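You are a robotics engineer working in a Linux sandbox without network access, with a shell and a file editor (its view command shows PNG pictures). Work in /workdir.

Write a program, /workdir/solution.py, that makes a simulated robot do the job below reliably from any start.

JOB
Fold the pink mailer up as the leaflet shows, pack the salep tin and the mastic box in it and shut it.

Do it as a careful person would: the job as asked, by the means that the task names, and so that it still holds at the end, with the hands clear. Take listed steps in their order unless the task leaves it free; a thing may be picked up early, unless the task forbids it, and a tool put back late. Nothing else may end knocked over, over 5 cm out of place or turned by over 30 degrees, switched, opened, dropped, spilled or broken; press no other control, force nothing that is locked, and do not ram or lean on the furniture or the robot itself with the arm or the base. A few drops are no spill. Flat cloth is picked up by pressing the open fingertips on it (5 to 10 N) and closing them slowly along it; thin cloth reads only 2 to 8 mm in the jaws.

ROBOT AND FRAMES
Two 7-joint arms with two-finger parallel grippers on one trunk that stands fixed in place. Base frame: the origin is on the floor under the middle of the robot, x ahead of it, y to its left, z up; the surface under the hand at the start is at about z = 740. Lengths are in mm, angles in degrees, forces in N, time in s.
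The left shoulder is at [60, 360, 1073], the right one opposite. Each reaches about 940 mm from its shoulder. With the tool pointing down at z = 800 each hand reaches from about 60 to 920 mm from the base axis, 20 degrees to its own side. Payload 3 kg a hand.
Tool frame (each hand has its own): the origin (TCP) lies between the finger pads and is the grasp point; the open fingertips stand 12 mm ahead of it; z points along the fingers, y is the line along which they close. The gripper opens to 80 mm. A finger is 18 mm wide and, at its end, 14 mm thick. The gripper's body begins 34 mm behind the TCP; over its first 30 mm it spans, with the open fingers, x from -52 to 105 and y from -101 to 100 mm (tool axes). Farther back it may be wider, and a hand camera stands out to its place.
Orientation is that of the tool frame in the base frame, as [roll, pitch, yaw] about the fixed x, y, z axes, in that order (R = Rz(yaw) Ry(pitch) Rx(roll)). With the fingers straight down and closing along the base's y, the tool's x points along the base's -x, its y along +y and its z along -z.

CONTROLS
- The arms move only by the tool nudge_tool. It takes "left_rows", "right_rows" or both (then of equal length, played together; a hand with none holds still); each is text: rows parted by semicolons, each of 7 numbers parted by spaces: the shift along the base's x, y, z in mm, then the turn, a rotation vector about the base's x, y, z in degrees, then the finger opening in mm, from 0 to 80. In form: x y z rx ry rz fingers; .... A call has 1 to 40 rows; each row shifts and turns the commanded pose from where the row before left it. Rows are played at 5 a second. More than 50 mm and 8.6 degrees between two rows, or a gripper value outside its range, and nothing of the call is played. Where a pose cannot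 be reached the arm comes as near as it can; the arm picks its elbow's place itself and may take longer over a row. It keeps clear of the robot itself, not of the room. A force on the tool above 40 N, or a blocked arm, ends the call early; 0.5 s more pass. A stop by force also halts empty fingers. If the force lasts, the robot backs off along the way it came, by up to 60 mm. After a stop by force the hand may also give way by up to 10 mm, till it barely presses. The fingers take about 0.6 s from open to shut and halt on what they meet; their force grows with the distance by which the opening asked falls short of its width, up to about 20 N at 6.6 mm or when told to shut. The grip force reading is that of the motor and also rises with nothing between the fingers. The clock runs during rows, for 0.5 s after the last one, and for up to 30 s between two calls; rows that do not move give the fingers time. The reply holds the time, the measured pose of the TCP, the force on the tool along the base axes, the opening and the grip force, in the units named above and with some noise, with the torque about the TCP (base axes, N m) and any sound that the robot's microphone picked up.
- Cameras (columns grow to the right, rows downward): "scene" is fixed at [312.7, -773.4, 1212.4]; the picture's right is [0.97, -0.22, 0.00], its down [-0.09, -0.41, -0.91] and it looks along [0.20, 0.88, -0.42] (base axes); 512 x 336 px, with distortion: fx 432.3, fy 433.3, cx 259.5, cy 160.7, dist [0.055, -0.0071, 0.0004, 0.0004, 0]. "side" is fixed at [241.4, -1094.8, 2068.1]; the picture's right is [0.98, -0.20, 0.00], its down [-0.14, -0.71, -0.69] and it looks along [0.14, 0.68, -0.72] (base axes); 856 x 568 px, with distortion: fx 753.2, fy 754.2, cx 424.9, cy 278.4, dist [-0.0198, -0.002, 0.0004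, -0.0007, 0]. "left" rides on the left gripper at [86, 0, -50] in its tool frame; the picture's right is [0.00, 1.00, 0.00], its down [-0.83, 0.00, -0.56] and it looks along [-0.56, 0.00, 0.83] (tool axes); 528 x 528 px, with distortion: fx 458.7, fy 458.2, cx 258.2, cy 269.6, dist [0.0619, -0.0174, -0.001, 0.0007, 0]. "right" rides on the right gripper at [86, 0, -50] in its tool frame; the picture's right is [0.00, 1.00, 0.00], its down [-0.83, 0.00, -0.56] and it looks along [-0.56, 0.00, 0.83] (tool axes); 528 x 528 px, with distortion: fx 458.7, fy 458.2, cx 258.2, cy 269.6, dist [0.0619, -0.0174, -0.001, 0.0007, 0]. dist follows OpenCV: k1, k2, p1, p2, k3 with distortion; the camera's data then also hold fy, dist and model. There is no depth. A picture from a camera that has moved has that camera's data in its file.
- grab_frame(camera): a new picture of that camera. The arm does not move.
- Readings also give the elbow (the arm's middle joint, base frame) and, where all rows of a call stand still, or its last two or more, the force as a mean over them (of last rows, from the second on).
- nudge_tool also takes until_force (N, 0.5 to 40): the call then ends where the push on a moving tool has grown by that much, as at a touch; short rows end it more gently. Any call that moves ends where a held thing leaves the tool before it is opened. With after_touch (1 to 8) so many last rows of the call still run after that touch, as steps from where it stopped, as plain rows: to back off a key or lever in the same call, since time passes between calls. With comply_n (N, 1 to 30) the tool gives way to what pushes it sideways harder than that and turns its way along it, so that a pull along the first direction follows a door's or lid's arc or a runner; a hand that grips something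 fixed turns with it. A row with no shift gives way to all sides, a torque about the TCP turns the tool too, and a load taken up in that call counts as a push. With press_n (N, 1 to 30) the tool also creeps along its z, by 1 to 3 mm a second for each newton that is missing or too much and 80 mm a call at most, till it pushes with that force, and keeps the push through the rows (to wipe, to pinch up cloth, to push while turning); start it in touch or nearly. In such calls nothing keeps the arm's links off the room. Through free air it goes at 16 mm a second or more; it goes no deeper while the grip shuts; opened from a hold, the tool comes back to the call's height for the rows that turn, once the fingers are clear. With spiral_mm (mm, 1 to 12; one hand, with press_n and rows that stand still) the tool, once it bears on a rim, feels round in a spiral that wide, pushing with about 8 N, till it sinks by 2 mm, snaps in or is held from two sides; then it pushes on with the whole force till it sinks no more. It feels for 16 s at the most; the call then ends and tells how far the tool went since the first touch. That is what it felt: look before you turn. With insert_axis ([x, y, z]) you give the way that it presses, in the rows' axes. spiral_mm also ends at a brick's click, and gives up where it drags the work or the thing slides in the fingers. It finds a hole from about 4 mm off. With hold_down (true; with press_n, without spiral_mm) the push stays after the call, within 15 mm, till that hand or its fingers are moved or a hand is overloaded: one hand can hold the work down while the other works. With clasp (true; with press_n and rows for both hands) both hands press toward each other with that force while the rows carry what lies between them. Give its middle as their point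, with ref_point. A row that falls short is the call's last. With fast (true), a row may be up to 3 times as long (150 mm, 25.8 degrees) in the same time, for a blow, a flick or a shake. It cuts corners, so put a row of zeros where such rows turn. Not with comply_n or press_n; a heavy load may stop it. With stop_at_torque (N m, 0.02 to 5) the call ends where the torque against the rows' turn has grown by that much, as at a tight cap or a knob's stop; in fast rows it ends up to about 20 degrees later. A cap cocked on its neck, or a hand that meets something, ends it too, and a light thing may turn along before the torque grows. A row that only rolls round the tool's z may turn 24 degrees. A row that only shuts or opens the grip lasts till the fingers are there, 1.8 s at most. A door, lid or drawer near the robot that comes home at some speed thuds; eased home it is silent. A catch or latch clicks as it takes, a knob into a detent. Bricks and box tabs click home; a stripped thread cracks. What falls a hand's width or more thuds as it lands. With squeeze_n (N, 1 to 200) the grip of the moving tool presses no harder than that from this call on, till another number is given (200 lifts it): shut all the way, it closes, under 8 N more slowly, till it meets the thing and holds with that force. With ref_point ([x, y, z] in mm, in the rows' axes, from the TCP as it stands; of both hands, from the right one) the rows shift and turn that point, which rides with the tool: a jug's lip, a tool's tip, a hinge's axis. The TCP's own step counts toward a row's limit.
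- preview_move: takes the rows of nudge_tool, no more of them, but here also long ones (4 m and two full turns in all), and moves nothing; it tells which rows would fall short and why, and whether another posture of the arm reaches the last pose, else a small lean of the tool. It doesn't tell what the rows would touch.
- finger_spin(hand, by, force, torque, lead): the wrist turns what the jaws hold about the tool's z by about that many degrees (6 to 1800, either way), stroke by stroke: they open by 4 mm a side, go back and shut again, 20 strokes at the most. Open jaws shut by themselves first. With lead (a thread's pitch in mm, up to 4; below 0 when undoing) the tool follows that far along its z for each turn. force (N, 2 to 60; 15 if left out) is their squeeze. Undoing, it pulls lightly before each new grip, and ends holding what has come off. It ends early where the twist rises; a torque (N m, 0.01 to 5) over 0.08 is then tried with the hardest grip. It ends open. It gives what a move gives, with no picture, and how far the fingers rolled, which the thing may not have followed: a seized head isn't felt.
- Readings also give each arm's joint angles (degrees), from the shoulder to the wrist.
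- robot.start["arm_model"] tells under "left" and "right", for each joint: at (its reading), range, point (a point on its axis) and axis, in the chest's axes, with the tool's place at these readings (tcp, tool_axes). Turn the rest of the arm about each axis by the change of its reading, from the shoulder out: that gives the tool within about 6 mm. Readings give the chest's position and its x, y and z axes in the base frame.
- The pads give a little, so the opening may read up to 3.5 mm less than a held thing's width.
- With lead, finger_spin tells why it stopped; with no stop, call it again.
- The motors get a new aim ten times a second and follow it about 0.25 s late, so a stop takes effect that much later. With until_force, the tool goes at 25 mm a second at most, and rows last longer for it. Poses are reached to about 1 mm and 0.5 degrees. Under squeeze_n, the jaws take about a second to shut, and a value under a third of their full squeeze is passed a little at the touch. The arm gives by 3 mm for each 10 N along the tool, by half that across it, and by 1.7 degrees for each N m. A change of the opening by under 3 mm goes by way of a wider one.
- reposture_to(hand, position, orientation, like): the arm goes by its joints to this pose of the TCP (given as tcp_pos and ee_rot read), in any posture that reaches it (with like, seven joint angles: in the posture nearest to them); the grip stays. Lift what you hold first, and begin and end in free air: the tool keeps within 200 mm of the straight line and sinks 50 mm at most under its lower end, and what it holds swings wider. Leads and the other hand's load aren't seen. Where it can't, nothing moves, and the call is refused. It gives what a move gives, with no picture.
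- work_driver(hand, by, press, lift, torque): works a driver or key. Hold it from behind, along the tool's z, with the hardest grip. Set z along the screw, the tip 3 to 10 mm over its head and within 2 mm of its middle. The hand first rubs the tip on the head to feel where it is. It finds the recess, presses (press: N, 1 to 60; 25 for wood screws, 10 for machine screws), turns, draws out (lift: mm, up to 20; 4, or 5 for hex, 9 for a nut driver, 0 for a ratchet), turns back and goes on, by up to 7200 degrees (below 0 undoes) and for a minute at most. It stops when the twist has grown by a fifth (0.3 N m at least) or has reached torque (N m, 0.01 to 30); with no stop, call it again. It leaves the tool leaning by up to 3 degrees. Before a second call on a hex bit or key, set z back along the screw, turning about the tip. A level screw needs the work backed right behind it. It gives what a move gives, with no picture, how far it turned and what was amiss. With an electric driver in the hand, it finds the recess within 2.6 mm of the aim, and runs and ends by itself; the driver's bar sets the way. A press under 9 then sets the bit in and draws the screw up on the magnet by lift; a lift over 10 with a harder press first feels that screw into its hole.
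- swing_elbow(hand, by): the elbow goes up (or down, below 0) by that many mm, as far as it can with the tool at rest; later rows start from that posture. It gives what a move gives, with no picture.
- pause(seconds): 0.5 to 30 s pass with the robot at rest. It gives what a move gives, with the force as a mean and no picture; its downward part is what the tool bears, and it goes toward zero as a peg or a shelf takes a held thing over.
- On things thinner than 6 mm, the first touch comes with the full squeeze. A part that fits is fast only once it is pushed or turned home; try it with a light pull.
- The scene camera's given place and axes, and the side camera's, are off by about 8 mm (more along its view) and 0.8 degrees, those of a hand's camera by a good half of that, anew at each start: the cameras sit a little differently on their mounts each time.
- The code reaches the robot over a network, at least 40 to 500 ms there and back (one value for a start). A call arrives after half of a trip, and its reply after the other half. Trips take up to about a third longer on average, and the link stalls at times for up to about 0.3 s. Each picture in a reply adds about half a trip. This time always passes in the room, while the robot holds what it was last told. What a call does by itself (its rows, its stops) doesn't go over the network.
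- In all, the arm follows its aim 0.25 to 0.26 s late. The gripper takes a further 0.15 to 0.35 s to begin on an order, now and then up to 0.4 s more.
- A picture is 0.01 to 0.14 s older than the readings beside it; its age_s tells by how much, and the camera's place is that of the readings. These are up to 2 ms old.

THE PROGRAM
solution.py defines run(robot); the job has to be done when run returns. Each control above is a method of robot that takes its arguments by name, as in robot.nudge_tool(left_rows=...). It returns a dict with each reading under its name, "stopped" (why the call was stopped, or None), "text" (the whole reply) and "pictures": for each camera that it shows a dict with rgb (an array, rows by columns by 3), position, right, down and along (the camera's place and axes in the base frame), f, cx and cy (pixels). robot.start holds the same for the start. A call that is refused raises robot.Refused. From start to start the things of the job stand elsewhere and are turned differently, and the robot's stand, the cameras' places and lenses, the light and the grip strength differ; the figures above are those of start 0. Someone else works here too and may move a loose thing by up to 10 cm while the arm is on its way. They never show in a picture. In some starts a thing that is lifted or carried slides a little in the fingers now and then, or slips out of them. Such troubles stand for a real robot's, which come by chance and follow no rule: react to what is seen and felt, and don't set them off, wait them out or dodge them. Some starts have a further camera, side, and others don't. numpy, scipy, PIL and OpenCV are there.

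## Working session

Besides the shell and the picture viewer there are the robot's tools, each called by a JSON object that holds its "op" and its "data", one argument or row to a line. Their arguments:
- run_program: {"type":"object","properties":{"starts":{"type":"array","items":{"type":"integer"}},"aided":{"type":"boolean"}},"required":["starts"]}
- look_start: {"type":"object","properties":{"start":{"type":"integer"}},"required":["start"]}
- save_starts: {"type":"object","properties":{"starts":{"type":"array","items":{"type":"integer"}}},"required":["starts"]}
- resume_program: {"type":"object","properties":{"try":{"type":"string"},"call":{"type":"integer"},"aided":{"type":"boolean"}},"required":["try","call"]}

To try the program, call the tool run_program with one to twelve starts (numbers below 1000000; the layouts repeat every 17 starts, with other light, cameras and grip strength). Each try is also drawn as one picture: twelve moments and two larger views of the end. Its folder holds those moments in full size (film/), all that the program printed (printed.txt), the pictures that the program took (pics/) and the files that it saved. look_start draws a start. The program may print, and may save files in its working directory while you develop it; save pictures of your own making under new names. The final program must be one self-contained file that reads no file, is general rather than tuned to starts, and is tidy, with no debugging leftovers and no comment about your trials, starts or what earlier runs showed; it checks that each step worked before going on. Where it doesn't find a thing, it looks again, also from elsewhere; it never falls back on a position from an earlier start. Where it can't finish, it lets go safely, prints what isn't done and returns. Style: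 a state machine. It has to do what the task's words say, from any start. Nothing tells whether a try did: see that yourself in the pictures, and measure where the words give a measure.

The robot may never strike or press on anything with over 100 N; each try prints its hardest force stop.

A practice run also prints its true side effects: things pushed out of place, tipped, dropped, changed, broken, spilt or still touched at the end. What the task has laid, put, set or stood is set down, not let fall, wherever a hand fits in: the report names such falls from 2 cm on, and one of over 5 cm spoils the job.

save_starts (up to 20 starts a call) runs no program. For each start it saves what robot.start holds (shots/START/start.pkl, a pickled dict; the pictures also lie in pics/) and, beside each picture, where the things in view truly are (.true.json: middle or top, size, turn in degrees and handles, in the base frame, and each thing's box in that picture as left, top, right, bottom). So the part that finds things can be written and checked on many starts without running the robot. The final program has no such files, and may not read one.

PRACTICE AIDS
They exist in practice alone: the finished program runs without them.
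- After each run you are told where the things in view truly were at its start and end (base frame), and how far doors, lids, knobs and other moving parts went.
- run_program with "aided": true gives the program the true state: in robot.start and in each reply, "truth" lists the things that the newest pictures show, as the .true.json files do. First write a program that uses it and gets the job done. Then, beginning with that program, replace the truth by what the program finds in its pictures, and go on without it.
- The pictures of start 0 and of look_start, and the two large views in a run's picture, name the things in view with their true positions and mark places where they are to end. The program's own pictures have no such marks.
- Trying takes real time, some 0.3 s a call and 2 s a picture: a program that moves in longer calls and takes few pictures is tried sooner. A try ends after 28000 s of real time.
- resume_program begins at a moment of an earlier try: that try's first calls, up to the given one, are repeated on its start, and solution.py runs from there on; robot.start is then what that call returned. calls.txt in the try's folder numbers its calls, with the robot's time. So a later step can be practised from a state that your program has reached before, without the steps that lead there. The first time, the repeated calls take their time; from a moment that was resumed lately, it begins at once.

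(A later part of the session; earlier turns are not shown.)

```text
truly, parts that move: pink mailer left front ear turns from 90 (shut) to 0 (open) degrees: -0 at the start, -28.6 to 145.5 on the way, 89.5 at the end; pink mailer tuck flap turns from 90 (shut) to 0 (open) degrees: -0 at the start, -26.6 to 120.4 on the way, 88 at the end; pink mailer left inner wall turns from 90 (shut) to 0 (open) degrees: -0 at the start, -0.3 to 115.7 on the way, 95.6 at the end; pink mailer left wall top turns from 90 (shut) to 0 (open) degrees: -0 at the start, -0.6 to 97.5 on the way, 83.7 at the end; pink mailer lid turns from 90 (shut) to 0 (open) degrees: -0 at the start, -43.3 to 91.5 on the way, 91.4 at the end; pink mailer left outer wall turns from 90 (shut) to 0 (open) degrees: -0 at the start, -0 to 90.4 on the way, 89.5 at the end; pink mailer right lid wing turns from 90 (shut) to 0 (open) degrees: 0 at the start, 0 to 160.1 on the way, 92.7 at the end; pink mailer left lid wing turns from 90 (shut) to 0 (open) degrees: 0 at the start, -0.2 to 155.5 on the way, 91.2 at the end
The mailer is folded, packed and shut.

start 423: the program ran to its end; ended at 1012 s after 470 calls; force stops 0; side effects: none; picture: runs/071_start423/film.png
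truly, at the start (base frame, mm): pink mailer middle [599.0, 77.0, 741.0], turned 180.0 degrees; salep tin middle [537.0, 321.0, 748.0], turned 17.0 degrees; pink mailer inside top [599.0, 73.0, 743.0], turned 180.0 degrees; mastic box middle [590.0, -238.0, 748.0], turned 161.0 degrees; pink mailer tuck flap middle [598.0, -173.0, 741.0], turned to -0.0 degrees (shut 90.0, open 0.0); pink mailer right lid wing middle [500.0, -93.0, 741.0], turned to 0.0 degrees (shut 90.0, open 0.0); pink mailer lid middle [598.0, -93.0, 741.0], turned to -0.0 degrees (shut 90.0, open 0.0); pink mailer left lid wing middle [697.0, -94.0, 741.0], turned to 0.0 degrees (shut 90.0, open 0.0); pink mailer front wall middle [599.0, 162.0, 741.0], turned to 0.0 degrees (shut 90.0, open 0.0); pink mailer right back ear middle [489.0, -7.0, 741.0], turned to 0.0 degrees (shut 90.0, open 0.0); pink mailer back wall middle [599.0, -9.0, 741.0], turned to -0.0 degrees (shut 90.0, open 0.0); pink mailer left front ear middle [709.0, 160.0, 741.0], turned to -0.0 degrees (shut 90.0, open 0.0); pink mailer right front ear middle [490.0, 161.0, 741.0], turned to -0.0 degrees (shut 90.0, open 0.0); pink mailer left back ear middle [709.0, -8.0, 741.0], turned to 0.0 degrees (shut 90.0, open 0.0); pink mailer left outer wall middle [717.0, 76.0, 741.0], turned to -0.0 degrees (shut 90.0, open 0.0); pink mailer right outer wall middle [482.0, 77.0, 741.0], turned to -0.0 degrees (shut 90.0, open 0.0)
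truly, at the end (base frame, mm): pink mailer middle [536.0, -57.0, 741.0], turned -93.0 degrees; salep tin middle [544.0, -22.0, 751.0], turned -4.0 degrees; pink mailer inside top [540.0, -57.0, 743.0], turned -93.0 degrees; mastic box middle [539.0, -81.0, 751.0], turned 176.0 degrees; pink mailer right wall top middle [532.0, -142.0, 800.0], turned to 85.5 degrees (shut 90.0, open 0.0); pink mailer right outer wall middle [531.0, -146.0, 771.0], turned to 89.5 degrees (shut 90.0, open 0.0); pink mailer right back ear middle [563.0, -144.0, 769.0], turned to 89.5 degrees (shut 90.0, open 0.0); pink mailer right inner wall middle [532.0, -138.0, 772.0], turned to 93.8 degrees (shut 90.0, open 0.0); pink mailer right lid wing middle [533.0, -133.0, 776.0], turned to 92.0 degrees (shut 90.0, open 0.0); pink mailer right front ear middle [498.0, -140.0, 771.0], turned to 89.5 degrees (shut 90.0, open 0.0); pink mailer lid middle [537.0, -57.0, 797.0], turned to 91.5 degrees (shut 90.0, open 0.0); pink mailer back wall middle [592.0, -60.0, 771.0], turned to 90.9 degrees (shut 90.0, open 0.0); pink mailer left wall top middle [541.0, 28.0, 800.0], turned to 85.8 degrees (shut 90.0, open 0.0); pink mailer tuck flap middle [483.0, -54.0, 769.0], turned to 87.9 degrees (shut 90.0, open 0.0); pink mailer front wall middle [478.0, -54.0, 770.0], turned to 85.6 degrees (shut 90.0, open 0.0); pink mailer left outer wall middle [542.0, 31.0, 771.0], turned to 89.5 degrees (shut 90.0, open 0.0)
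truly, parts that move: pink mailer tuck flap turns from 90 (shut) to 0 (open) degrees: -0 at the start, -24.9 to 118.4 on the way, 87.9 at the end; pink mailer right lid wing turns from 90 (shut) to 0 (open) degrees: 0 at the start, 0 to 157.2 on the way, 92 at the end; pink mailer lid turns from 90 (shut) to 0 (open) degrees: -0 at the start, -43 to 91.6 on the way, 91.5 at the end; pink mailer left lid wing turns from 90 (shut) to 0 (open) degrees: 0 at the start, 0 to 157.2 on the way, 92.3 at the end; pink mailer front wall turns from 90 (shut) to 0 (open) degrees: 0 at the start, 0 to 148.7 on the way, 85.6 at the end; pink mailer right back ear turns from 90 (shut) to 0 (open) degrees: 0 at the start, -32.3 to 142.3 on the way, 89.5 at the end; pink mailer back wall turns from 90 (shut) to 0 (open) degrees: -0 at the start, -0 to 149.2 on the way, 90.9 at the end; pink mailer left front ear turns from 90 (shut) to 0 (open) degrees: -0 at the start, -27.9 to 143.5 on the way, 89.5 at the end
The mailer is folded, packed and shut.

start 424: the program ran to its end; ended at 1230 s after 514 calls; force stops 1, the hardest at 40 N; side effects: none; picture: runs/071_start424/film.png
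truly, at the start (base frame, mm): pink mailer middle [585.0, 81.0, 741.0], turned -91.0 degrees; salep tin middle [654.0, 350.0, 748.0], turned 132.0 degrees; pink mailer inside top [589.0, 81.0, 743.0], turned -91.0 degrees; mastic box middle [658.0, -283.0, 748.0], turned -135.0 degrees; pink mailer left front ear middle [503.0, 193.0, 741.0], turned to -0.0 degrees (shut 90.0, open 0.0); pink mailer left inner wall middle [589.0, 262.0, 741.0], turned to 0.0 degrees (shut 90.0, open 0.0); pink mailer left wall top middle [588.0, 231.0, 741.0], turned to 0.0 degrees (shut 90.0, open 0.0); pink mailer left outer wall middle [587.0, 198.0, 741.0], turned to -0.0 degrees (shut 90.0, open 0.0); pink mailer front wall middle [499.0, 83.0, 741.0], turned to 0.0 degrees (shut 90.0, open 0.0); pink mailer right inner wall middle [580.0, -101.0, 741.0], turned to 0.0 degrees (shut 90.0, open 0.0); pink mailer right wall top middle [581.0, -69.0, 741.0], turned to 0.0 degrees (shut 90.0, open 0.0); pink mailer left back ear middle [671.0, 189.0, 741.0], turned to 0.0 degrees (shut 90.0, open 0.0); pink mailer right back ear middle [666.0, -31.0, 741.0], turned to 0.0 degrees (shut 90.0, open 0.0); pink mailer right outer wall middle [582.0, -37.0, 741.0], turned to -0.0 degrees (shut 90.0, open 0.0); pink mailer right lid wing middle [752.0, -22.0, 741.0], turned to 0.0 degrees (shut 90.0, open 0.0); pink mailer right front ear middle [498.0, -27.0, 741.0], turned to -0.0 degrees (shut 90.0, open 0.0)
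truly, at the end (base frame, mm): pink mailer middle [516.0, -59.0, 741.0], turned -92.0 degrees; salep tin middle [521.0, -22.0, 751.0], turned 178.0 degrees; pink mailer inside top [520.0, -59.0, 743.0], turned -92.0 degrees; mastic box middle [517.0, -81.0, 751.0], turned 178.0 degrees; pink mailer right wall top middle [513.0, -144.0, 800.0], turned to 86.3 degrees (shut 90.0, open 0.0); pink mailer right outer wall middle [513.0, -147.0, 771.0], turned to 89.5 degrees (shut 90.0, open 0.0); pink mailer right back ear middle [544.0, -145.0, 769.0], turned to 89.5 degrees (shut 90.0, open 0.0); pink mailer right inner wall middle [513.0, -140.0, 771.0], turned to 93.0 degrees (shut 90.0, open 0.0); pink mailer right lid wing middle [514.0, -135.0, 776.0], turned to 90.8 degrees (shut 90.0, open 0.0); pink mailer right front ear middle [480.0, -143.0, 771.0], turned to 89.5 degrees (shut 90.0, open 0.0); pink mailer lid middle [516.0, -59.0, 797.0], turned to 91.1 degrees (shut 90.0, open 0.0); pink mailer back wall middle [572.0, -61.0, 771.0], turned to 91.2 degrees (shut 90.0, open 0.0); pink mailer tuck flap middle [462.0, -57.0, 769.0], turned to 88.4 degrees (shut 90.0, open 0.0); pink mailer left wall top middle [519.0, 26.0, 800.0], turned to 87.1 degrees (shut 90.0, open 0.0); pink mailer front wall middle [458.0, -57.0, 770.0], turned to 86.8 degrees (shut 90.0, open 0.0); pink mailer left outer wall middle [519.0, 30.0, 771.0], turned to 89.5 degrees (shut 90.0, open 0.0)
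truly, parts that move: pink mailer left front ear turns from 90 (shut) to 0 (open) degrees: -0 at the start, -28 to 144.7 on the way, 89.5 at the end; pink mailer left inner wall turns from 90 (shut) to 0 (open) degrees: 0 at the start, -1.2 to 110.3 on the way, 92.2 at the end; pink mailer left wall top turns from 90 (shut) to 0 (open) degrees: 0 at the start, -1.6 to 99 on the way, 87.1 at the end; pink mailer left outer wall turns from 90 (shut) to 0 (open) degrees: -0 at the start, -0.1 to 90.4 on the way, 89.5 at the end; pink mailer front wall turns from 90 (shut) to 0 (open) degrees: 0 at the start, 0 to 148.8 on the way, 86.8 at the end; pink mailer right inner wall turns from 90 (shut) to 0 (open) degrees: 0 at the start, -0.3 to 111.6 on the way, 93 at the end; pink mailer right wall top turns from 90 (shut) to 0 (open) degrees: 0 at the start, -0.6 to 98.2 on the way, 86.3 at the end; pink mailer left back ear turns from 90 (shut) to 0 (open) degrees: 0 at the start, -28.2 to 143.5 on the way, 89.5 at the end
Could not fold the back wall up: the tuck flap slipped out of the fingers.
The mailer is folded, packed and shut.

start 5001: the program ran to its end; ended at 1166 s after 498 calls; force stops 0; side effects: none; picture: runs/071_start5001/film.png
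truly, at the start (base frame, mm): pink mailer middle [558.0, -9.0, 741.0], turned -119.0 degrees; salep tin middle [528.0, 354.0, 748.0], turned 127.0 degrees; pink mailer inside top [562.0, -11.0, 743.0], turned -119.0 degrees; mastic box middle [531.0, -325.0, 748.0], turned -71.0 degrees; pink mailer right wall top middle [487.0, -140.0, 741.0], turned to 0.0 degrees (shut 90.0, open 0.0); pink mailer right inner wall middle [471.0, -168.0, 741.0], turned to 0.0 degrees (shut 90.0, open 0.0); pink mailer right back ear middle [580.0, -145.0, 741.0], turned to 0.0 degrees (shut 90.0, open 0.0); pink mailer right outer wall middle [502.0, -112.0, 741.0], turned to -0.0 degrees (shut 90.0, open 0.0); pink mailer right lid wing middle [661.0, -176.0, 741.0], turned to 0.0 degrees (shut 90.0, open 0.0); pink mailer right front ear middle [432.0, -65.0, 741.0], turned to -0.0 degrees (shut 90.0, open 0.0); pink mailer left front ear middle [537.0, 128.0, 741.0], turned to -0.0 degrees (shut 90.0, open 0.0); pink mailer left inner wall middle [645.0, 151.0, 741.0], turned to 0.0 degrees (shut 90.0, open 0.0); pink mailer back wall middle [633.0, -50.0, 741.0], turned to -0.0 degrees (shut 90.0, open 0.0); pink mailer left wall top middle [630.0, 123.0, 741.0], turned to 0.0 degrees (shut 90.0, open 0.0); pink mailer left outer wall middle [614.0, 95.0, 741.0], turned to -0.0 degrees (shut 90.0, open 0.0); pink mailer lid middle [707.0, -90.0, 741.0], turned to -0.0 degrees (shut 90.0, open 0.0)
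truly, at the end (base frame, mm): pink mailer middle [497.0, -61.0, 741.0], turned -93.0 degrees; salep tin middle [505.0, -24.0, 751.0], turned 177.0 degrees; pink mailer inside top [501.0, -61.0, 743.0], turned -93.0 degrees; mastic box middle [501.0, -83.0, 751.0], turned -2.0 degrees; pink mailer right wall top middle [493.0, -146.0, 800.0], turned to 89.1 degrees (shut 90.0, open 0.0); pink mailer right back ear middle [524.0, -147.0, 769.0], turned to 89.5 degrees (shut 90.0, open 0.0); pink mailer right outer wall middle [493.0, -149.0, 771.0], turned to 89.5 degrees (shut 90.0, open 0.0); pink mailer right lid wing middle [494.0, -137.0, 776.0], turned to 91.2 degrees (shut 90.0, open 0.0); pink mailer right inner wall middle [494.0, -142.0, 771.0], turned to 90.2 degrees (shut 90.0, open 0.0); pink mailer right front ear middle [460.0, -144.0, 770.0], turned to 89.5 degrees (shut 90.0, open 0.0); pink mailer lid middle [498.0, -61.0, 797.0], turned to 91.1 degrees (shut 90.0, open 0.0); pink mailer back wall middle [553.0, -63.0, 771.0], turned to 91.2 degrees (shut 90.0, open 0.0); pink mailer tuck flap middle [443.0, -58.0, 769.0], turned to 88.4 degrees (shut 90.0, open 0.0); pink mailer left wall top middle [501.0, 24.0, 800.0], turned to 86.0 degrees (shut 90.0, open 0.0); pink mailer front wall middle [439.0, -58.0, 770.0], turned to 87.0 degrees (shut 90.0, open 0.0); pink mailer left outer wall middle [501.0, 28.0, 771.0], turned to 89.5 degrees (shut 90.0, open 0.0)
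truly, parts that move: pink mailer right wall top turns from 90 (shut) to 0 (open) degrees: 0 at the start, -0.7 to 97.8 on the way, 89.1 at the end; pink mailer right inner wall turns from 90 (shut) to 0 (open) degrees: 0 at the start, -0.3 to 108.3 on the way, 90.2 at the end; pink mailer right back ear turns from 90 (shut) to 0 (open) degrees: 0 at the start, -27.8 to 142.6 on the way, 89.5 at the end; pink mailer right outer wall turns from 90 (shut) to 0 (open) degrees: -0 at the start, -0.9 to 90.4 on the way, 89.5 at the end; pink mailer right lid wing turns from 90 (shut) to 0 (open) degrees: 0 at the start, 0 to 155.4 on the way, 91.2 at the end; pink mailer right front ear turns from 90 (shut) to 0 (open) degrees: -0 at the start, -28.5 to 145.5 on the way, 89.5 at the end; pink mailer left front ear turns from 90 (shut) to 0 (open) degrees: -0 at the start, -28.5 to 146.5 on the way, 89.5 at the end; pink mailer left inner wall turns from 90 (shut) to 0 (open) degrees: 0 at the start, -0.1 to 109.8 on the way, 93.3 at the end
The mailer is folded, packed and shut.

start 5003: the program ran to its end; ended at 1057 s after 516 calls; force stops 1, the hardest at 40 N; side effects: none; picture: runs/071_start5003/film.png
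truly, at the start (base frame, mm): pink mailer middle [547.0, -9.0, 741.0], turned -127.0 degrees; salep tin middle [637.0, 335.0, 748.0], turned 74.0 degrees; pink mailer inside top [550.0, -12.0, 743.0], turned -127.0 degrees; mastic box middle [562.0, -356.0, 748.0], turned 74.0 degrees; pink mailer right lid wing middle [624.0, -190.0, 741.0], turned to 0.0 degrees (shut 90.0, open 0.0); pink mailer tuck flap middle [746.0, -159.0, 741.0], turned to -0.0 degrees (shut 90.0, open 0.0); pink mailer left front ear middle [546.0, 129.0, 741.0], turned to -0.0 degrees (shut 90.0, open 0.0); pink mailer lid middle [682.0, -111.0, 741.0], turned to -0.0 degrees (shut 90.0, open 0.0); pink mailer right back ear middle [548.0, -148.0, 741.0], turned to 0.0 degrees (shut 90.0, open 0.0); pink mailer back wall middle [615.0, -61.0, 741.0], turned to -0.0 degrees (shut 90.0, open 0.0); pink mailer left inner wall middle [656.0, 136.0, 741.0], turned to 0.0 degrees (shut 90.0, open 0.0); pink mailer left wall top middle [637.0, 110.0, 741.0], turned to 0.0 degrees (shut 90.0, open 0.0); pink mailer left outer wall middle [617.0, 85.0, 741.0], turned to -0.0 degrees (shut 90.0, open 0.0); pink mailer front wall middle [479.0, 42.0, 741.0], turned to 0.0 degrees (shut 90.0, open 0.0); pink mailer left lid wing middle [742.0, -33.0, 741.0], turned to 0.0 degrees (shut 90.0, open 0.0); pink mailer right outer wall middle [476.0, -103.0, 741.0], turned to -0.0 degrees (shut 90.0, open 0.0)
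truly, at the end (base frame, mm): pink mailer middle [489.0, -57.0, 741.0], turned -94.0 degrees; salep tin middle [497.0, -23.0, 751.0], turned -4.0 degrees; pink mailer inside top [493.0, -57.0, 743.0], turned -94.0 degrees; mastic box middle [495.0, -80.0, 751.0], turned -4.0 degrees; pink mailer right wall top middle [483.0, -142.0, 800.0], turned to 86.8 degrees (shut 90.0, open 0.0); pink mailer right back ear middle [514.0, -144.0, 769.0], turned to 89.5 degrees (shut 90.0, open 0.0); pink mailer right outer wall middle [483.0, -145.0, 771.0], turned to 89.5 degrees (shut 90.0, open 0.0); pink mailer right lid wing middle [482.0, -133.0, 782.0], turned to 92.0 degrees (shut 90.0, open 0.0); pink mailer right inner wall middle [483.0, -138.0, 771.0], turned to 92.5 degrees (shut 90.0, open 0.0); pink mailer right front ear middle [449.0, -140.0, 771.0], turned to 89.5 degrees (shut 90.0, open 0.0); pink mailer lid middle [489.0, -57.0, 803.0], turned to 84.9 degrees (shut 90.0, open 0.0); pink mailer back wall middle [545.0, -61.0, 771.0], turned to 91.3 degrees (shut 90.0, open 0.0); pink mailer left wall top middle [495.0, 28.0, 800.0], turned to 80.6 degrees (shut 90.0, open 0.0); pink mailer tuck flap middle [435.0, -53.0, 781.0], turned to 93.4 degrees (shut 90.0, open 0.0); pink mailer front wall middle [431.0, -53.0, 770.0], turned to 85.9 degrees (shut 90.0, open 0.0); pink mailer left outer wall middle [495.0, 31.0, 771.0], turned to 89.6 degrees (shut 90.0, open 0.0)
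truly, parts that move: pink mailer right lid wing turns from 90 (shut) to 0 (open) degrees: 0 at the start, 0 to 155 on the way, 92 at the end; pink mailer tuck flap turns from 90 (shut) to 0 (open) degrees: -0 at the start, -25.4 to 125.5 on the way, 93.4 at the end; pink mailer left front ear turns from 90 (shut) to 0 (open) degrees: -0 at the start, -27.7 to 145.6 on the way, 89.5 at the end; pink mailer lid turns from 90 (shut) to 0 (open) degrees: -0 at the start, -42.2 to 85 on the way, 84.9 at the end; pink mailer right back ear turns from 90 (shut) to 0 (open) degrees: 0 at the start, -30.7 to 142.3 on the way, 89.5 at the end; pink mailer back wall turns from 90 (shut) to 0 (open) degrees: -0 at the start, -0.1 to 149 on the way, 91.3 at the end; pink mailer left inner wall turns from 90 (shut) to 0 (open) degrees: 0 at the start, -1.3 to 117.3 on the way, 98.6 at the end; pink mailer left wall top turns from 90 (shut) to 0 (open) degrees: 0 at the start, -1.6 to 98.4 on the way, 80.6 at the end
Could not fold the first wing: the look afterwards does not show it done.
Could not shut the lid: the tuck flap jams.
The mailer is folded, packed and shut.

start 5006: the program ran to its end; ended at 1000 s after 473 calls; force stops 0; side effects: none; picture: runs/071_start5006/film.png
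truly, at the start (base frame, mm): pink mailer middle [636.0, -12.0, 741.0], turned 10.0 degrees; salep tin middle [531.0, 414.0, 748.0], turned -121.0 degrees; pink mailer inside top [635.0, -8.0, 743.0], turned 10.0 degrees; mastic box middle [541.0, -232.0, 748.0], turned -79.0 degrees; pink mailer tuck flap middle [591.0, 234.0, 741.0], turned to -0.0 degrees (shut 90.0, open 0.0); pink mailer left lid wing middle [509.0, 138.0, 741.0], turned to 0.0 degrees (shut 90.0, open 0.0); pink mailer lid middle [605.0, 155.0, 741.0], turned to -0.0 degrees (shut 90.0, open 0.0); pink mailer left back ear middle [513.0, 51.0, 741.0], turned to 0.0 degrees (shut 90.0, open 0.0); pink mailer left front ear middle [543.0, -114.0, 741.0], turned to -0.0 degrees (shut 90.0, open 0.0); pink mailer front wall middle [651.0, -96.0, 741.0], turned to 0.0 degrees (shut 90.0, open 0.0); pink mailer back wall middle [621.0, 73.0, 741.0], turned to -0.0 degrees (shut 90.0, open 0.0); pink mailer right lid wing middle [702.0, 174.0, 741.0], turned to 0.0 degrees (shut 90.0, open 0.0); pink mailer right front ear middle [759.0, -75.0, 741.0], turned to -0.0 degrees (shut 90.0, open 0.0); pink mailer left outer wall middle [520.0, -33.0, 741.0], turned to -0.0 degrees (shut 90.0, open 0.0); pink mailer left wall top middle [489.0, -39.0, 741.0], turned to 0.0 degrees (shut 90.0, open 0.0); pink mailer right back ear middle [729.0, 91.0, 741.0], turned to 0.0 degrees (shut 90.0, open 0.0)
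truly, at the end (base frame, mm): pink mailer middle [532.0, 61.0, 741.0], turned -88.0 degrees; pink mailer inside top [536.0, 61.0, 743.0], turned -88.0 degrees; mastic box middle [543.0, 40.0, 751.0], turned 1.0 degrees; pink mailer left wall top middle [530.0, 146.0, 800.0], turned to 88.6 degrees (shut 90.0, open 0.0); pink mailer left outer wall middle [529.0, 150.0, 771.0], turned to 89.5 degrees (shut 90.0, open 0.0); pink mailer left back ear middle [561.0, 147.0, 769.0], turned to 89.5 degrees (shut 90.0, open 0.0); pink mailer left inner wall middle [530.0, 143.0, 771.0], turned to 90.7 degrees (shut 90.0, open 0.0); pink mailer left lid wing middle [530.0, 137.0, 776.0], turned to 92.8 degrees (shut 90.0, open 0.0); pink mailer left front ear middle [496.0, 145.0, 771.0], turned to 89.5 degrees (shut 90.0, open 0.0); pink mailer lid middle [532.0, 61.0, 797.0], turned to 91.1 degrees (shut 90.0, open 0.0); pink mailer back wall middle [588.0, 63.0, 771.0], turned to 91.3 degrees (shut 90.0, open 0.0); pink mailer tuck flap middle [478.0, 60.0, 769.0], turned to 88.4 degrees (shut 90.0, open 0.0); pink mailer front wall middle [474.0, 60.0, 770.0], turned to 86.6 degrees (shut 90.0, open 0.0); pink mailer right wall top middle [534.0, -24.0, 800.0], turned to 84.1 degrees (shut 90.0, open 0.0); pink mailer right outer wall middle [534.0, -27.0, 771.0], turned to 89.5 degrees (shut 90.0, open 0.0); pink mailer right front ear middle [501.0, -25.0, 771.0], turned to 89.5 degrees (shut 90.0, open 0.0)
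truly, parts that move: pink mailer tuck flap turns from 90 (shut) to 0 (open) degrees: -0 at the start, -24.1 to 116.6 on the way, 88.4 at the end; pink mailer left lid wing turns from 90 (shut) to 0 (open) degrees: 0 at the start, 0 to 160.7 on the way, 92.8 at the end; pink mailer lid turns from 90 (shut) to 0 (open) degrees: -0 at the start, -43.3 to 91.1 on the way, 91.1 at the end; pink mailer left back ear turns from 90 (shut) to 0 (open) degrees: 0 at the start, -33.6 to 140.6 on the way, 89.5 at the end; pink mailer left front ear turns from 90 (shut) to 0 (open) degrees: -0 at the start, -27.8 to 144.2 on the way, 89.5 at the end; pink mailer front wall turns from 90 (shut) to 0 (open) degrees: 0 at the start, 0 to 148.4 on the way, 86.6 at the end; pink mailer back wall turns from 90 (shut) to 0 (open) degrees: -0 at the start, -0 to 149.5 on the way, 91.3 at the end; pink mailer right lid wing turns from 90 (shut) to 0 (open) degrees: 0 at the start, 0 to 157.7 on the way, 92.4 at the end
The mailer is folded, packed and shut.

start 5009: the program ran to its end; ended at 1192 s after 479 calls; force stops 1, the hardest at 40 N; side effects: none; picture: runs/071_start5009/film.png
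truly, at the start (base frame, mm): pink mailer middle [477.0, 75.0, 741.0], turned -30.0 degrees; salep tin middle [444.0, 423.0, 748.0], turned -39.0 degrees; pink mailer inside top [479.0, 78.0, 743.0], turned -30.0 degrees; mastic box middle [396.0, -109.0, 748.0], turned -28.0 degrees; pink mailer left lid wing middle [479.0, 272.0, 741.0], turned to 0.0 degrees (shut 90.0, open 0.0); pink mailer right front ear middle [529.0, -53.0, 741.0], turned to -0.0 degrees (shut 90.0, open 0.0); pink mailer tuck flap middle [604.0, 290.0, 741.0], turned to -0.0 degrees (shut 90.0, open 0.0); pink mailer left back ear middle [425.0, 203.0, 741.0], turned to 0.0 degrees (shut 90.0, open 0.0); pink mailer lid middle [563.0, 221.0, 741.0], turned to -0.0 degrees (shut 90.0, open 0.0); pink mailer right wall top middle [606.0, -1.0, 741.0], turned to 0.0 degrees (shut 90.0, open 0.0); pink mailer right outer wall middle [578.0, 15.0, 741.0], turned to -0.0 degrees (shut 90.0, open 0.0); pink mailer right inner wall middle [634.0, -17.0, 741.0], turned to 0.0 degrees (shut 90.0, open 0.0); pink mailer front wall middle [434.0, 2.0, 741.0], turned to 0.0 degrees (shut 90.0, open 0.0); pink mailer back wall middle [521.0, 149.0, 741.0], turned to -0.0 degrees (shut 90.0, open 0.0); pink mailer left wall top middle [348.0, 151.0, 741.0], turned to 0.0 degrees (shut 90.0, open 0.0); pink mailer left outer wall middle [376.0, 135.0, 741.0], turned to -0.0 degrees (shut 90.0, open 0.0)
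truly, at the end (base frame, mm): pink mailer middle [496.0, 60.0, 741.0], turned -88.0 degrees; salep tin middle [499.0, 99.0, 751.0], turned 2.0 degrees; pink mailer inside top [500.0, 61.0, 743.0], turned -88.0 degrees; mastic box middle [500.0, 38.0, 751.0], turned 2.0 degrees; pink mailer left wall top middle [493.0, 146.0, 800.0], turned to 88.8 degrees (shut 90.0, open 0.0); pink mailer left back ear middle [524.0, 146.0, 769.0], turned to 89.5 degrees (shut 90.0, open 0.0); pink mailer left outer wall middle [493.0, 149.0, 771.0], turned to 89.5 degrees (shut 90.0, open 0.0); pink mailer left lid wing middle [493.0, 137.0, 776.0], turned to 90.4 degrees (shut 90.0, open 0.0); pink mailer left inner wall middle [493.0, 142.0, 771.0], turned to 90.5 degrees (shut 90.0, open 0.0); pink mailer left front ear middle [459.0, 144.0, 771.0], turned to 89.5 degrees (shut 90.0, open 0.0); pink mailer lid middle [496.0, 60.0, 797.0], turned to 91.1 degrees (shut 90.0, open 0.0); pink mailer back wall middle [551.0, 62.0, 771.0], turned to 91.3 degrees (shut 90.0, open 0.0); pink mailer tuck flap middle [442.0, 59.0, 769.0], turned to 88.4 degrees (shut 90.0, open 0.0); pink mailer front wall middle [437.0, 59.0, 770.0], turned to 86.1 degrees (shut 90.0, open 0.0); pink mailer right wall top middle [498.0, -25.0, 800.0], turned to 81.7 degrees (shut 90.0, open 0.0); pink mailer right outer wall middle [498.0, -28.0, 771.0], turned to 89.6 degrees (shut 90.0, open 0.0)
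truly, parts that move: pink mailer left lid wing turns from 90 (shut) to 0 (open) degrees: 0 at the start, 0 to 155.6 on the way, 90.4 at the end; pink mailer right front ear turns from 90 (shut) to 0 (open) degrees: -0 at the start, -28.2 to 143.5 on the way, 89.5 at the end; pink mailer tuck flap turns from 90 (shut) to 0 (open) degrees: -0 at the start, -23.9 to 117.4 on the way, 88.4 at the end; pink mailer left back ear turns from 90 (shut) to 0 (open) degrees: 0 at the start, -27.8 to 143.3 on the way, 89.5 at the end; pink mailer lid turns from 90 (shut) to 0 (open) degrees: -0 at the start, -43.5 to 91.1 on the way, 91.1 at the end; pink mailer right wall top turns from 90 (shut) to 0 (open) degrees: 0 at the start, -1.5 to 97.9 on the way, 81.7 at the end; pink mailer right outer wall turns from 90 (shut) to 0 (open) degrees: -0 at the start, -0.4 to 90.4 on the way, 89.6 at the end; pink mailer right inner wall turns from 90 (shut) to 0 (open) degrees: 0 at the start, -1.1 to 119.2 on the way, 97.5 at the end
The mailer is folded, packed and shut.

start 5011: the program ran to its end; ended at 1092 s after 478 calls; force stops 0; side effects: none; picture: runs/071_start5011/film.png
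truly, at the start (base frame, mm): pink mailer middle [570.0, 213.0, 741.0], turned -97.0 degrees; salep tin middle [495.0, 503.0, 748.0], turned -112.0 degrees; pink mailer inside top [574.0, 212.0, 743.0], turned -97.0 degrees; mastic box middle [473.0, -193.0, 748.0], turned -170.0 degrees; pink mailer left front ear middle [500.0, 332.0, 741.0], turned to -0.0 degrees (shut 90.0, open 0.0); pink mailer left wall top middle [588.0, 362.0, 741.0], turned to 0.0 degrees (shut 90.0, open 0.0); pink mailer left outer wall middle [584.0, 330.0, 741.0], turned to -0.0 degrees (shut 90.0, open 0.0); pink mailer left inner wall middle [592.0, 393.0, 741.0], turned to 0.0 degrees (shut 90.0, open 0.0); pink mailer front wall middle [485.0, 223.0, 741.0], turned to 0.0 degrees (shut 90.0, open 0.0); pink mailer right inner wall middle [548.0, 33.0, 741.0], turned to 0.0 degrees (shut 90.0, open 0.0); pink mailer right wall top middle [552.0, 64.0, 741.0], turned to 0.0 degrees (shut 90.0, open 0.0); pink mailer left back ear middle [667.0, 312.0, 741.0], turned to 0.0 degrees (shut 90.0, open 0.0); pink mailer right outer wall middle [556.0, 96.0, 741.0], turned to -0.0 degrees (shut 90.0, open 0.0); pink mailer right front ear middle [473.0, 114.0, 741.0], turned to -0.0 degrees (shut 90.0, open 0.0); pink mailer back wall middle [655.0, 203.0, 741.0], turned to -0.0 degrees (shut 90.0, open 0.0); pink mailer right back ear middle [640.0, 94.0, 741.0], turned to 0.0 degrees (shut 90.0, open 0.0)
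truly, at the end (base frame, mm): pink mailer middle [503.0, -60.0, 741.0], turned -94.0 degrees; salep tin middle [510.0, -25.0, 751.0], turned -4.0 degrees; pink mailer right wall top middle [498.0, -145.0, 800.0], turned to 88.7 degrees (shut 90.0, open 0.0); pink mailer right back ear middle [529.0, -147.0, 769.0], turned to 89.5 degrees (shut 90.0, open 0.0); pink mailer right outer wall middle [498.0, -149.0, 771.0], turned to 89.5 degrees (shut 90.0, open 0.0); pink mailer right lid wing middle [499.0, -136.0, 776.0], turned to 91.7 degrees (shut 90.0, open 0.0); pink mailer right inner wall middle [498.0, -141.0, 771.0], turned to 90.6 degrees (shut 90.0, open 0.0); pink mailer right front ear middle [465.0, -143.0, 771.0], turned to 89.5 degrees (shut 90.0, open 0.0); pink mailer lid middle [503.0, -60.0, 797.0], turned to 91.1 degrees (shut 90.0, open 0.0); pink mailer back wall middle [559.0, -64.0, 771.0], turned to 91.3 degrees (shut 90.0, open 0.0); pink mailer tuck flap middle [449.0, -57.0, 769.0], turned to 88.4 degrees (shut 90.0, open 0.0); pink mailer left wall top middle [508.0, 25.0, 800.0], turned to 86.3 degrees (shut 90.0, open 0.0); pink mailer front wall middle [445.0, -57.0, 770.0], turned to 86.5 degrees (shut 90.0, open 0.0); pink mailer left outer wall middle [508.0, 28.0, 771.0], turned to 89.5 degrees (shut 90.0, open 0.0); pink mailer left back ear middle [539.0, 23.0, 769.0], turned to 89.5 degrees (shut 90.0, open 0.0); pink mailer left front ear middle [475.0, 27.0, 771.0], turned to 89.5 degrees (shut 90.0, open 0.0)
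truly, parts that move: pink mailer left front ear turns from 90 (shut) to 0 (open) degrees: -0 at the start, -29 to 145.5 on the way, 89.5 at the end; pink mailer left wall top turns from 90 (shut) to 0 (open) degrees: 0 at the start, -0.3 to 98.6 on the way, 86.3 at the end; pink mailer left outer wall turns from 90 (shut) to 0 (open) degrees: -0 at the start, -0.6 to 90.4 on the way, 89.5 at the end; pink mailer left inner wall turns from 90 (shut) to 0 (open) degrees: 0 at the start, 0 to 110.2 on the way, 93 at the end; pink mailer front wall turns from 90 (shut) to 0 (open) degrees: 0 at the start, 0 to 148.9 on the way, 86.5 at the end; pink mailer right inner wall turns from 90 (shut) to 0 (open) degrees: 0 at the start, -0.3 to 110.3 on the way, 90.6 at the end; pink mailer right wall top turns from 90 (shut) to 0 (open) degrees: 0 at the start, -0.6 to 97.9 on the way, 88.7 at the end; pink mailer left back ear turns from 90 (shut) to 0 (open) degrees: 0 at the start, -30.5 to 142.4 on the way, 89.5 at the end
The mailer is folded, packed and shut.

start 5013: the program ran to its end; ended at 1075 s after 514 calls; force stops 1, the hardest at 40 N; side effects: none; picture: runs/071_start5013/film.png
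truly, at the start (base frame, mm): pink mailer middle [599.0, 77.0, 741.0], turned 180.0 degrees; salep tin middle [537.0, 321.0, 748.0], turned 17.0 degrees; pink mailer inside top [599.0, 73.0, 743.0], turned 180.0 degrees; mastic box middle [590.0, -238.0, 748.0], turned 161.0 degrees; pink mailer tuck flap middle [598.0, -173.0, 741.0], turned to -0.0 degrees (shut 90.0, open 0.0); pink mailer lid middle [598.0, -93.0, 741.0], turned to -0.0 degrees (shut 90.0, open 0.0); pink mailer right lid wing middle [500.0, -93.0, 741.0], turned to 0.0 degrees (shut 90.0, open 0.0); pink mailer left lid wing middle [697.0, -94.0, 741.0], turned to 0.0 degrees (shut 90.0, open 0.0); pink mailer back wall middle [599.0, -9.0, 741.0], turned to -0.0 degrees (shut 90.0, open 0.0); pink mailer right back ear middle [489.0, -7.0, 741.0], turned to 0.0 degrees (shut 90.0, open 0.0); pink mailer left back ear middle [709.0, -8.0, 741.0], turned to 0.0 degrees (shut 90.0, open 0.0); pink mailer front wall middle [599.0, 162.0, 741.0], turned to 0.0 degrees (shut 90.0, open 0.0); pink mailer right front ear middle [490.0, 161.0, 741.0], turned to -0.0 degrees (shut 90.0, open 0.0); pink mailer left front ear middle [709.0, 160.0, 741.0], turned to -0.0 degrees (shut 90.0, open 0.0); pink mailer right outer wall middle [482.0, 77.0, 741.0], turned to -0.0 degrees (shut 90.0, open 0.0); pink mailer left outer wall middle [717.0, 76.0, 741.0], turned to -0.0 degrees (shut 90.0, open 0.0)
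truly, at the end (base frame, mm): pink mailer middle [530.0, -63.0, 741.0], turned -92.0 degrees; salep tin middle [534.0, -25.0, 751.0], turned -2.0 degrees; pink mailer inside top [534.0, -63.0, 743.0], turned -92.0 degrees; mastic box middle [531.0, -85.0, 751.0], turned 178.0 degrees; pink mailer right wall top middle [526.0, -148.0, 800.0], turned to 85.6 degrees (shut 90.0, open 0.0); pink mailer right outer wall middle [526.0, -151.0, 771.0], turned to 89.5 degrees (shut 90.0, open 0.0); pink mailer right back ear middle [557.0, -149.0, 769.0], turned to 89.5 degrees (shut 90.0, open 0.0); pink mailer right inner wall middle [527.0, -144.0, 772.0], turned to 93.7 degrees (shut 90.0, open 0.0); pink mailer right lid wing middle [527.0, -139.0, 776.0], turned to 92.5 degrees (shut 90.0, open 0.0); pink mailer right front ear middle [493.0, -146.0, 771.0], turned to 89.5 degrees (shut 90.0, open 0.0); pink mailer lid middle [530.0, -63.0, 797.0], turned to 91.1 degrees (shut 90.0, open 0.0); pink mailer back wall middle [585.0, -65.0, 771.0], turned to 91.3 degrees (shut 90.0, open 0.0); pink mailer tuck flap middle [476.0, -61.0, 769.0], turned to 88.4 degrees (shut 90.0, open 0.0); pink mailer front wall middle [471.0, -60.0, 770.0], turned to 86.7 degrees (shut 90.0, open 0.0); pink mailer left wall top middle [533.0, 22.0, 800.0], turned to 84.8 degrees (shut 90.0, open 0.0); pink mailer left outer wall middle [533.0, 26.0, 771.0], turned to 89.5 degrees (shut 90.0, open 0.0)
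truly, parts that move: pink mailer tuck flap turns from 90 (shut) to 0 (open) degrees: -0 at the start, -23.8 to 117.4 on the way, 88.4 at the end; pink mailer lid turns from 90 (shut) to 0 (open) degrees: -0 at the start, -43.2 to 91.2 on the way, 91.1 at the end; pink mailer right lid wing turns from 90 (shut) to 0 (open) degrees: 0 at the start, 0 to 153.4 on the way, 92.5 at the end; pink mailer left lid wing turns from 90 (shut) to 0 (open) degrees: 0 at the start, 0 to 153.8 on the way, 90.1 at the end; pink mailer back wall turns from 90 (shut) to 0 (open) degrees: -0 at the start, -0 to 148.5 on the way, 91.3 at the end; pink mailer right back ear turns from 90 (shut) to 0 (open) degrees: 0 at the start, -29.1 to 142.7 on the way, 89.5 at the end; pink mailer left back ear turns from 90 (shut) to 0 (open) degrees: 0 at the start, -29.1 to 142.8 on the way, 89.5 at the end; pink mailer front wall turns from 90 (shut) to 0 (open) degrees: 0 at the start, 0 to 149.5 on the way, 86.7 at the end
The mailer is folded, packed and shut.

start 5015: the program ran to its end; ended at 1018 s after 479 calls; force stops 0; side effects: none; picture: runs/071_start5015/film.png
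truly, at the start (base frame, mm): pink mailer middle [422.0, 156.0, 741.0], turned -135.0 degrees; salep tin middle [363.0, 364.0, 748.0], turned -112.0 degrees; pink mailer inside top [425.0, 153.0, 743.0], turned -135.0 degrees; mastic box middle [492.0, -273.0, 748.0], turned 178.0 degrees; pink mailer left front ear middle [440.0, 293.0, 741.0], turned to -0.0 degrees (shut 90.0, open 0.0); pink mailer front wall middle [362.0, 216.0, 741.0], turned to 0.0 degrees (shut 90.0, open 0.0); pink mailer tuck flap middle [598.0, -21.0, 741.0], turned to -0.0 degrees (shut 90.0, open 0.0); pink mailer left outer wall middle [505.0, 239.0, 741.0], turned to -0.0 degrees (shut 90.0, open 0.0); pink mailer left wall top middle [528.0, 261.0, 741.0], turned to 0.0 degrees (shut 90.0, open 0.0); pink mailer left inner wall middle [551.0, 284.0, 741.0], turned to 0.0 degrees (shut 90.0, open 0.0); pink mailer right lid wing middle [472.0, -34.0, 741.0], turned to 0.0 degrees (shut 90.0, open 0.0); pink mailer lid middle [541.0, 36.0, 741.0], turned to -0.0 degrees (shut 90.0, open 0.0); pink mailer right front ear middle [285.0, 138.0, 741.0], turned to -0.0 degrees (shut 90.0, open 0.0); pink mailer left back ear middle [559.0, 173.0, 741.0], turned to 0.0 degrees (shut 90.0, open 0.0); pink mailer left lid wing middle [612.0, 104.0, 741.0], turned to 0.0 degrees (shut 90.0, open 0.0); mailer leaflet middle [892.0, 56.0, 873.0], turned -81.0 degrees
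truly, at the end (base frame, mm): pink mailer middle [496.0, -61.0, 741.0], turned -92.0 degrees; salep tin middle [501.0, -22.0, 751.0], turned -1.0 degrees; pink mailer inside top [500.0, -61.0, 743.0], turned -92.0 degrees; mastic box middle [498.0, -83.0, 751.0], turned 178.0 degrees; pink mailer right wall top middle [493.0, -146.0, 800.0], turned to 88.8 degrees (shut 90.0, open 0.0); pink mailer right back ear middle [524.0, -147.0, 769.0], turned to 89.5 degrees (shut 90.0, open 0.0); pink mailer right outer wall middle [493.0, -149.0, 771.0], turned to 89.5 degrees (shut 90.0, open 0.0); pink mailer right inner wall middle [493.0, -142.0, 771.0], turned to 90.5 degrees (shut 90.0, open 0.0); pink mailer right lid wing middle [493.0, -136.0, 776.0], turned to 93.1 degrees (shut 90.0, open 0.0); pink mailer right front ear middle [459.0, -145.0, 771.0], turned to 89.5 degrees (shut 90.0, open 0.0); pink mailer lid middle [496.0, -61.0, 797.0], turned to 91.1 degrees (shut 90.0, open 0.0); pink mailer back wall middle [551.0, -62.0, 771.0], turned to 91.3 degrees (shut 90.0, open 0.0); pink mailer tuck flap middle [442.0, -59.0, 769.0], turned to 88.4 degrees (shut 90.0, open 0.0); pink mailer left wall top middle [498.0, 25.0, 800.0], turned to 84.3 degrees (shut 90.0, open 0.0); pink mailer front wall middle [437.0, -59.0, 770.0], turned to 86.0 degrees (shut 90.0, open 0.0); pink mailer left outer wall middle [498.0, 28.0, 771.0], turned to 89.5 degrees (shut 90.0, open 0.0)
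truly, parts that move: pink mailer left front ear turns from 90 (shut) to 0 (open) degrees: -0 at the start, -28.5 to 144.6 on the way, 89.5 at the end; pink mailer front wall turns from 90 (shut) to 0 (open) degrees: 0 at the start, 0 to 148.9 on the way, 86 at the end; pink mailer tuck flap turns from 90 (shut) to 0 (open) degrees: -0 at the start, -24.9 to 120.8 on the way, 88.4 at the end; pink mailer left outer wall turns from 90 (shut) to 0 (open) degrees: -0 at the start, -0.5 to 90.4 on the way, 89.5 at the end; pink mailer left wall top turns from 90 (shut) to 0 (open) degrees: 0 at the start, -0.3 to 97.7 on the way, 84.3 at the end; pink mailer left inner wall turns from 90 (shut) to 0 (open) degrees: 0 at the start, 0 to 117.8 on the way, 95 at the end; pink mailer right lid wing turns from 90 (shut) to 0 (open) degrees: 0 at the start, 0 to 158.5 on the way, 93.1 at the end; pink mailer lid turns from 90 (shut) to 0 (open) degrees: -0 at the start, -42.6 to 91.1 on the way, 91.1 at the end
The mailer is folded, packed and shut.
```

View /workdir/runs/071_start5003/film.png

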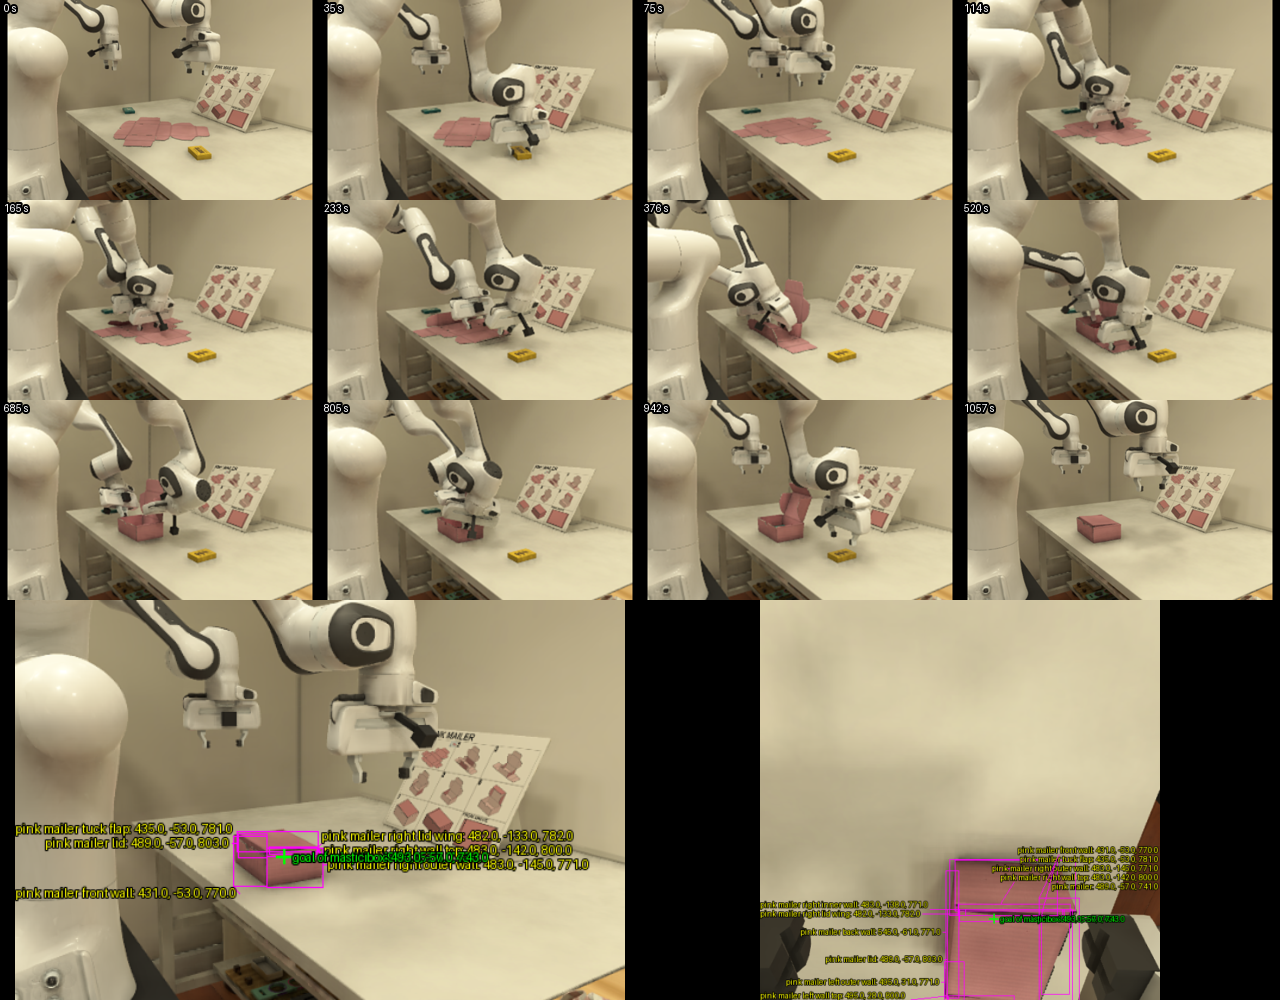

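```bash
cd /workdir; tail -85 runs/071_start5003/calls.txt | tr '\n' ';'; echo; for s in 5003 5006 5011; do ls runs/071_start$s/pics | grep png | tail -12 | tr '\n' ' '; echo; done; cat mm.py; cat a.sh; cat dev/y1.py; ls dev
```

```text
432 901.4 s grab_frame;433 904.5 s nudge_tool;434 904.6 s grab_frame;435 907.9 s nudge_tool;436 910.3 s nudge_tool;437 911.5 s nudge_tool;438 913.8 s nudge_tool;439 916.6 s nudge_tool;440 918.8 s nudge_tool;441 922.1 s nudge_tool;442 924.3 s nudge_tool;443 924.4 s grab_frame;444 924.5 s grab_frame;445 927.3 s nudge_tool;446 931.3 s nudge_tool;447 931.4 s grab_frame;448 935.8 s nudge_tool;449 936.8 s nudge_tool;450 940.2 s nudge_tool;451 940.2 s grab_frame;452 941.9 s nudge_tool;453 942.0 s grab_frame;454 942.8 s nudge_tool;455 944.2 s nudge_tool;456 946.2 s nudge_tool;457 948.2 s nudge_tool;458 949.2 s nudge_tool;459 951.4 s nudge_tool;460 951.4 s grab_frame;461 954.6 s nudge_tool;462 954.7 s grab_frame;463 957.8 s nudge_tool;464 959.8 s nudge_tool;465 960.7 s nudge_tool;466 962.9 s nudge_tool;467 966.1 s nudge_tool;468 968.3 s nudge_tool;469 968.3 s grab_frame;470 968.5 s grab_frame;471 970.6 s nudge_tool;472 971.9 s reposture_to;473 975.9 s nudge_tool;474 976.2 s grab_frame;475 980.4 s nudge_tool;476 981.6 s nudge_tool;477 984.8 s nudge_tool;478 986.9 s nudge_tool;479 988.7 s nudge_tool;480 990.5 s nudge_tool;481 991.9 s nudge_tool;482 992.8 s nudge_tool;483 994.4 s nudge_tool;484 994.5 s grab_frame;485 996.3 s nudge_tool;486 1000.3 s nudge_tool;487 1006.6 s nudge_tool;488 1008.1 s nudge_tool;489 1010.4 s nudge_tool;490 1011.9 s nudge_tool;491 1013.3 s nudge_tool;492 1014.8 s nudge_tool;493 1016.4 s nudge_tool;494 1018.1 s nudge_tool;495 1020.3 s nudge_tool;496 1023.2 s nudge_tool;497 1025.2 s nudge_tool;498 1027.0 s nudge_tool;499 1029.0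 s pause;500 1030.8 s nudge_tool;501 1032.9 s pause;502 1034.5 s nudge_tool;503 1036.2 s nudge_tool;504 1038.4 s nudge_tool;505 1040.2 s nudge_tool;506 1043.4 s nudge_tool;507 1044.3 s nudge_tool;508 1046.5 s nudge_tool;509 1046.6 s grab_frame;510 1046.8 s grab_frame;511 1048.6 s nudge_tool;512 1050.4 s nudge_tool;513 1052.4 s nudge_tool;514 1053.8 s nudge_tool;515 1055.5 s nudge_tool;516 1057.3 s nudge_tool;
498_right.png 501_left.png 505_right.png 508_right.png 515_left.png 517_right.png 524_left.png 525_right.png 529_right.png 540_right.png 566_left.png 567_right.png 
444_right.png 447_left.png 452_right.png 454_right.png 461_left.png 463_right.png 470_left.png 471_right.png 474_right.png 486_left.png 521_left.png 522_right.png 
449_right.png 453_left.png 458_right.png 460_right.png 467_left.png 469_right.png 477_left.png 478_right.png 482_right.png 496_right.png 528_left.png 529_right.png 
"""mm.py RUN cols size names...: montage of the program's pictures"""
import sys; from PIL import Image, ImageDraw
run, cols, size = sys.argv[1], int(sys.argv[2]), int(sys.argv[3]); names = sys.argv[4:]
rows = (len(names)+cols-1)//cols; M = Image.new('RGB', (cols*size, rows*size))
import glob
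for i, n in enumerate(names):
    f = glob.glob('runs/%s/pics/%s_*.png' % (run, n))[0]; im = Image.open(f).convert('RGB').resize((size, size), Image.LANCZOS)
    ImageDraw.Draw(im).text((4, 4), f.split('/')[-1], fill=(255, 255, 0)); M.paste(im, (i % cols*size, i//cols*size))
M.save('pics/m.png')
#!/bin/bash
# a.sh files: program with the development hooks
cd /workdir; cat src/*.py dev/dbg.py dev/aid.py "$@" > solution.py; python3 -m py_compile solution.py
def run(robot):
    spy, job = aided_job(robot); work(job, robot.Refused)
aid.py
core.py
data.py
dbg.py
e1.py
e2.py
e3.py
e4.py
e5.py
e6.py
e7.py
e8.py
e8b.py
e9.py
ev.py
j1.py
j2.py
j3.py
j4.py
job.py
k.py
lib.py
model.py
s1.py
s2.py
s3.py
search.py
sub.py
v1.py
v10.py
v2.py
v3.py
v4.py
v5.py
v6.py
v7.py
v8.py
v9.py
vis.py
x1.py
x2.py
x3.py
x4.py
x5.py
x6.py
y1.py
y2.py
y3.py
y4.py
y5.py
y6.py
```

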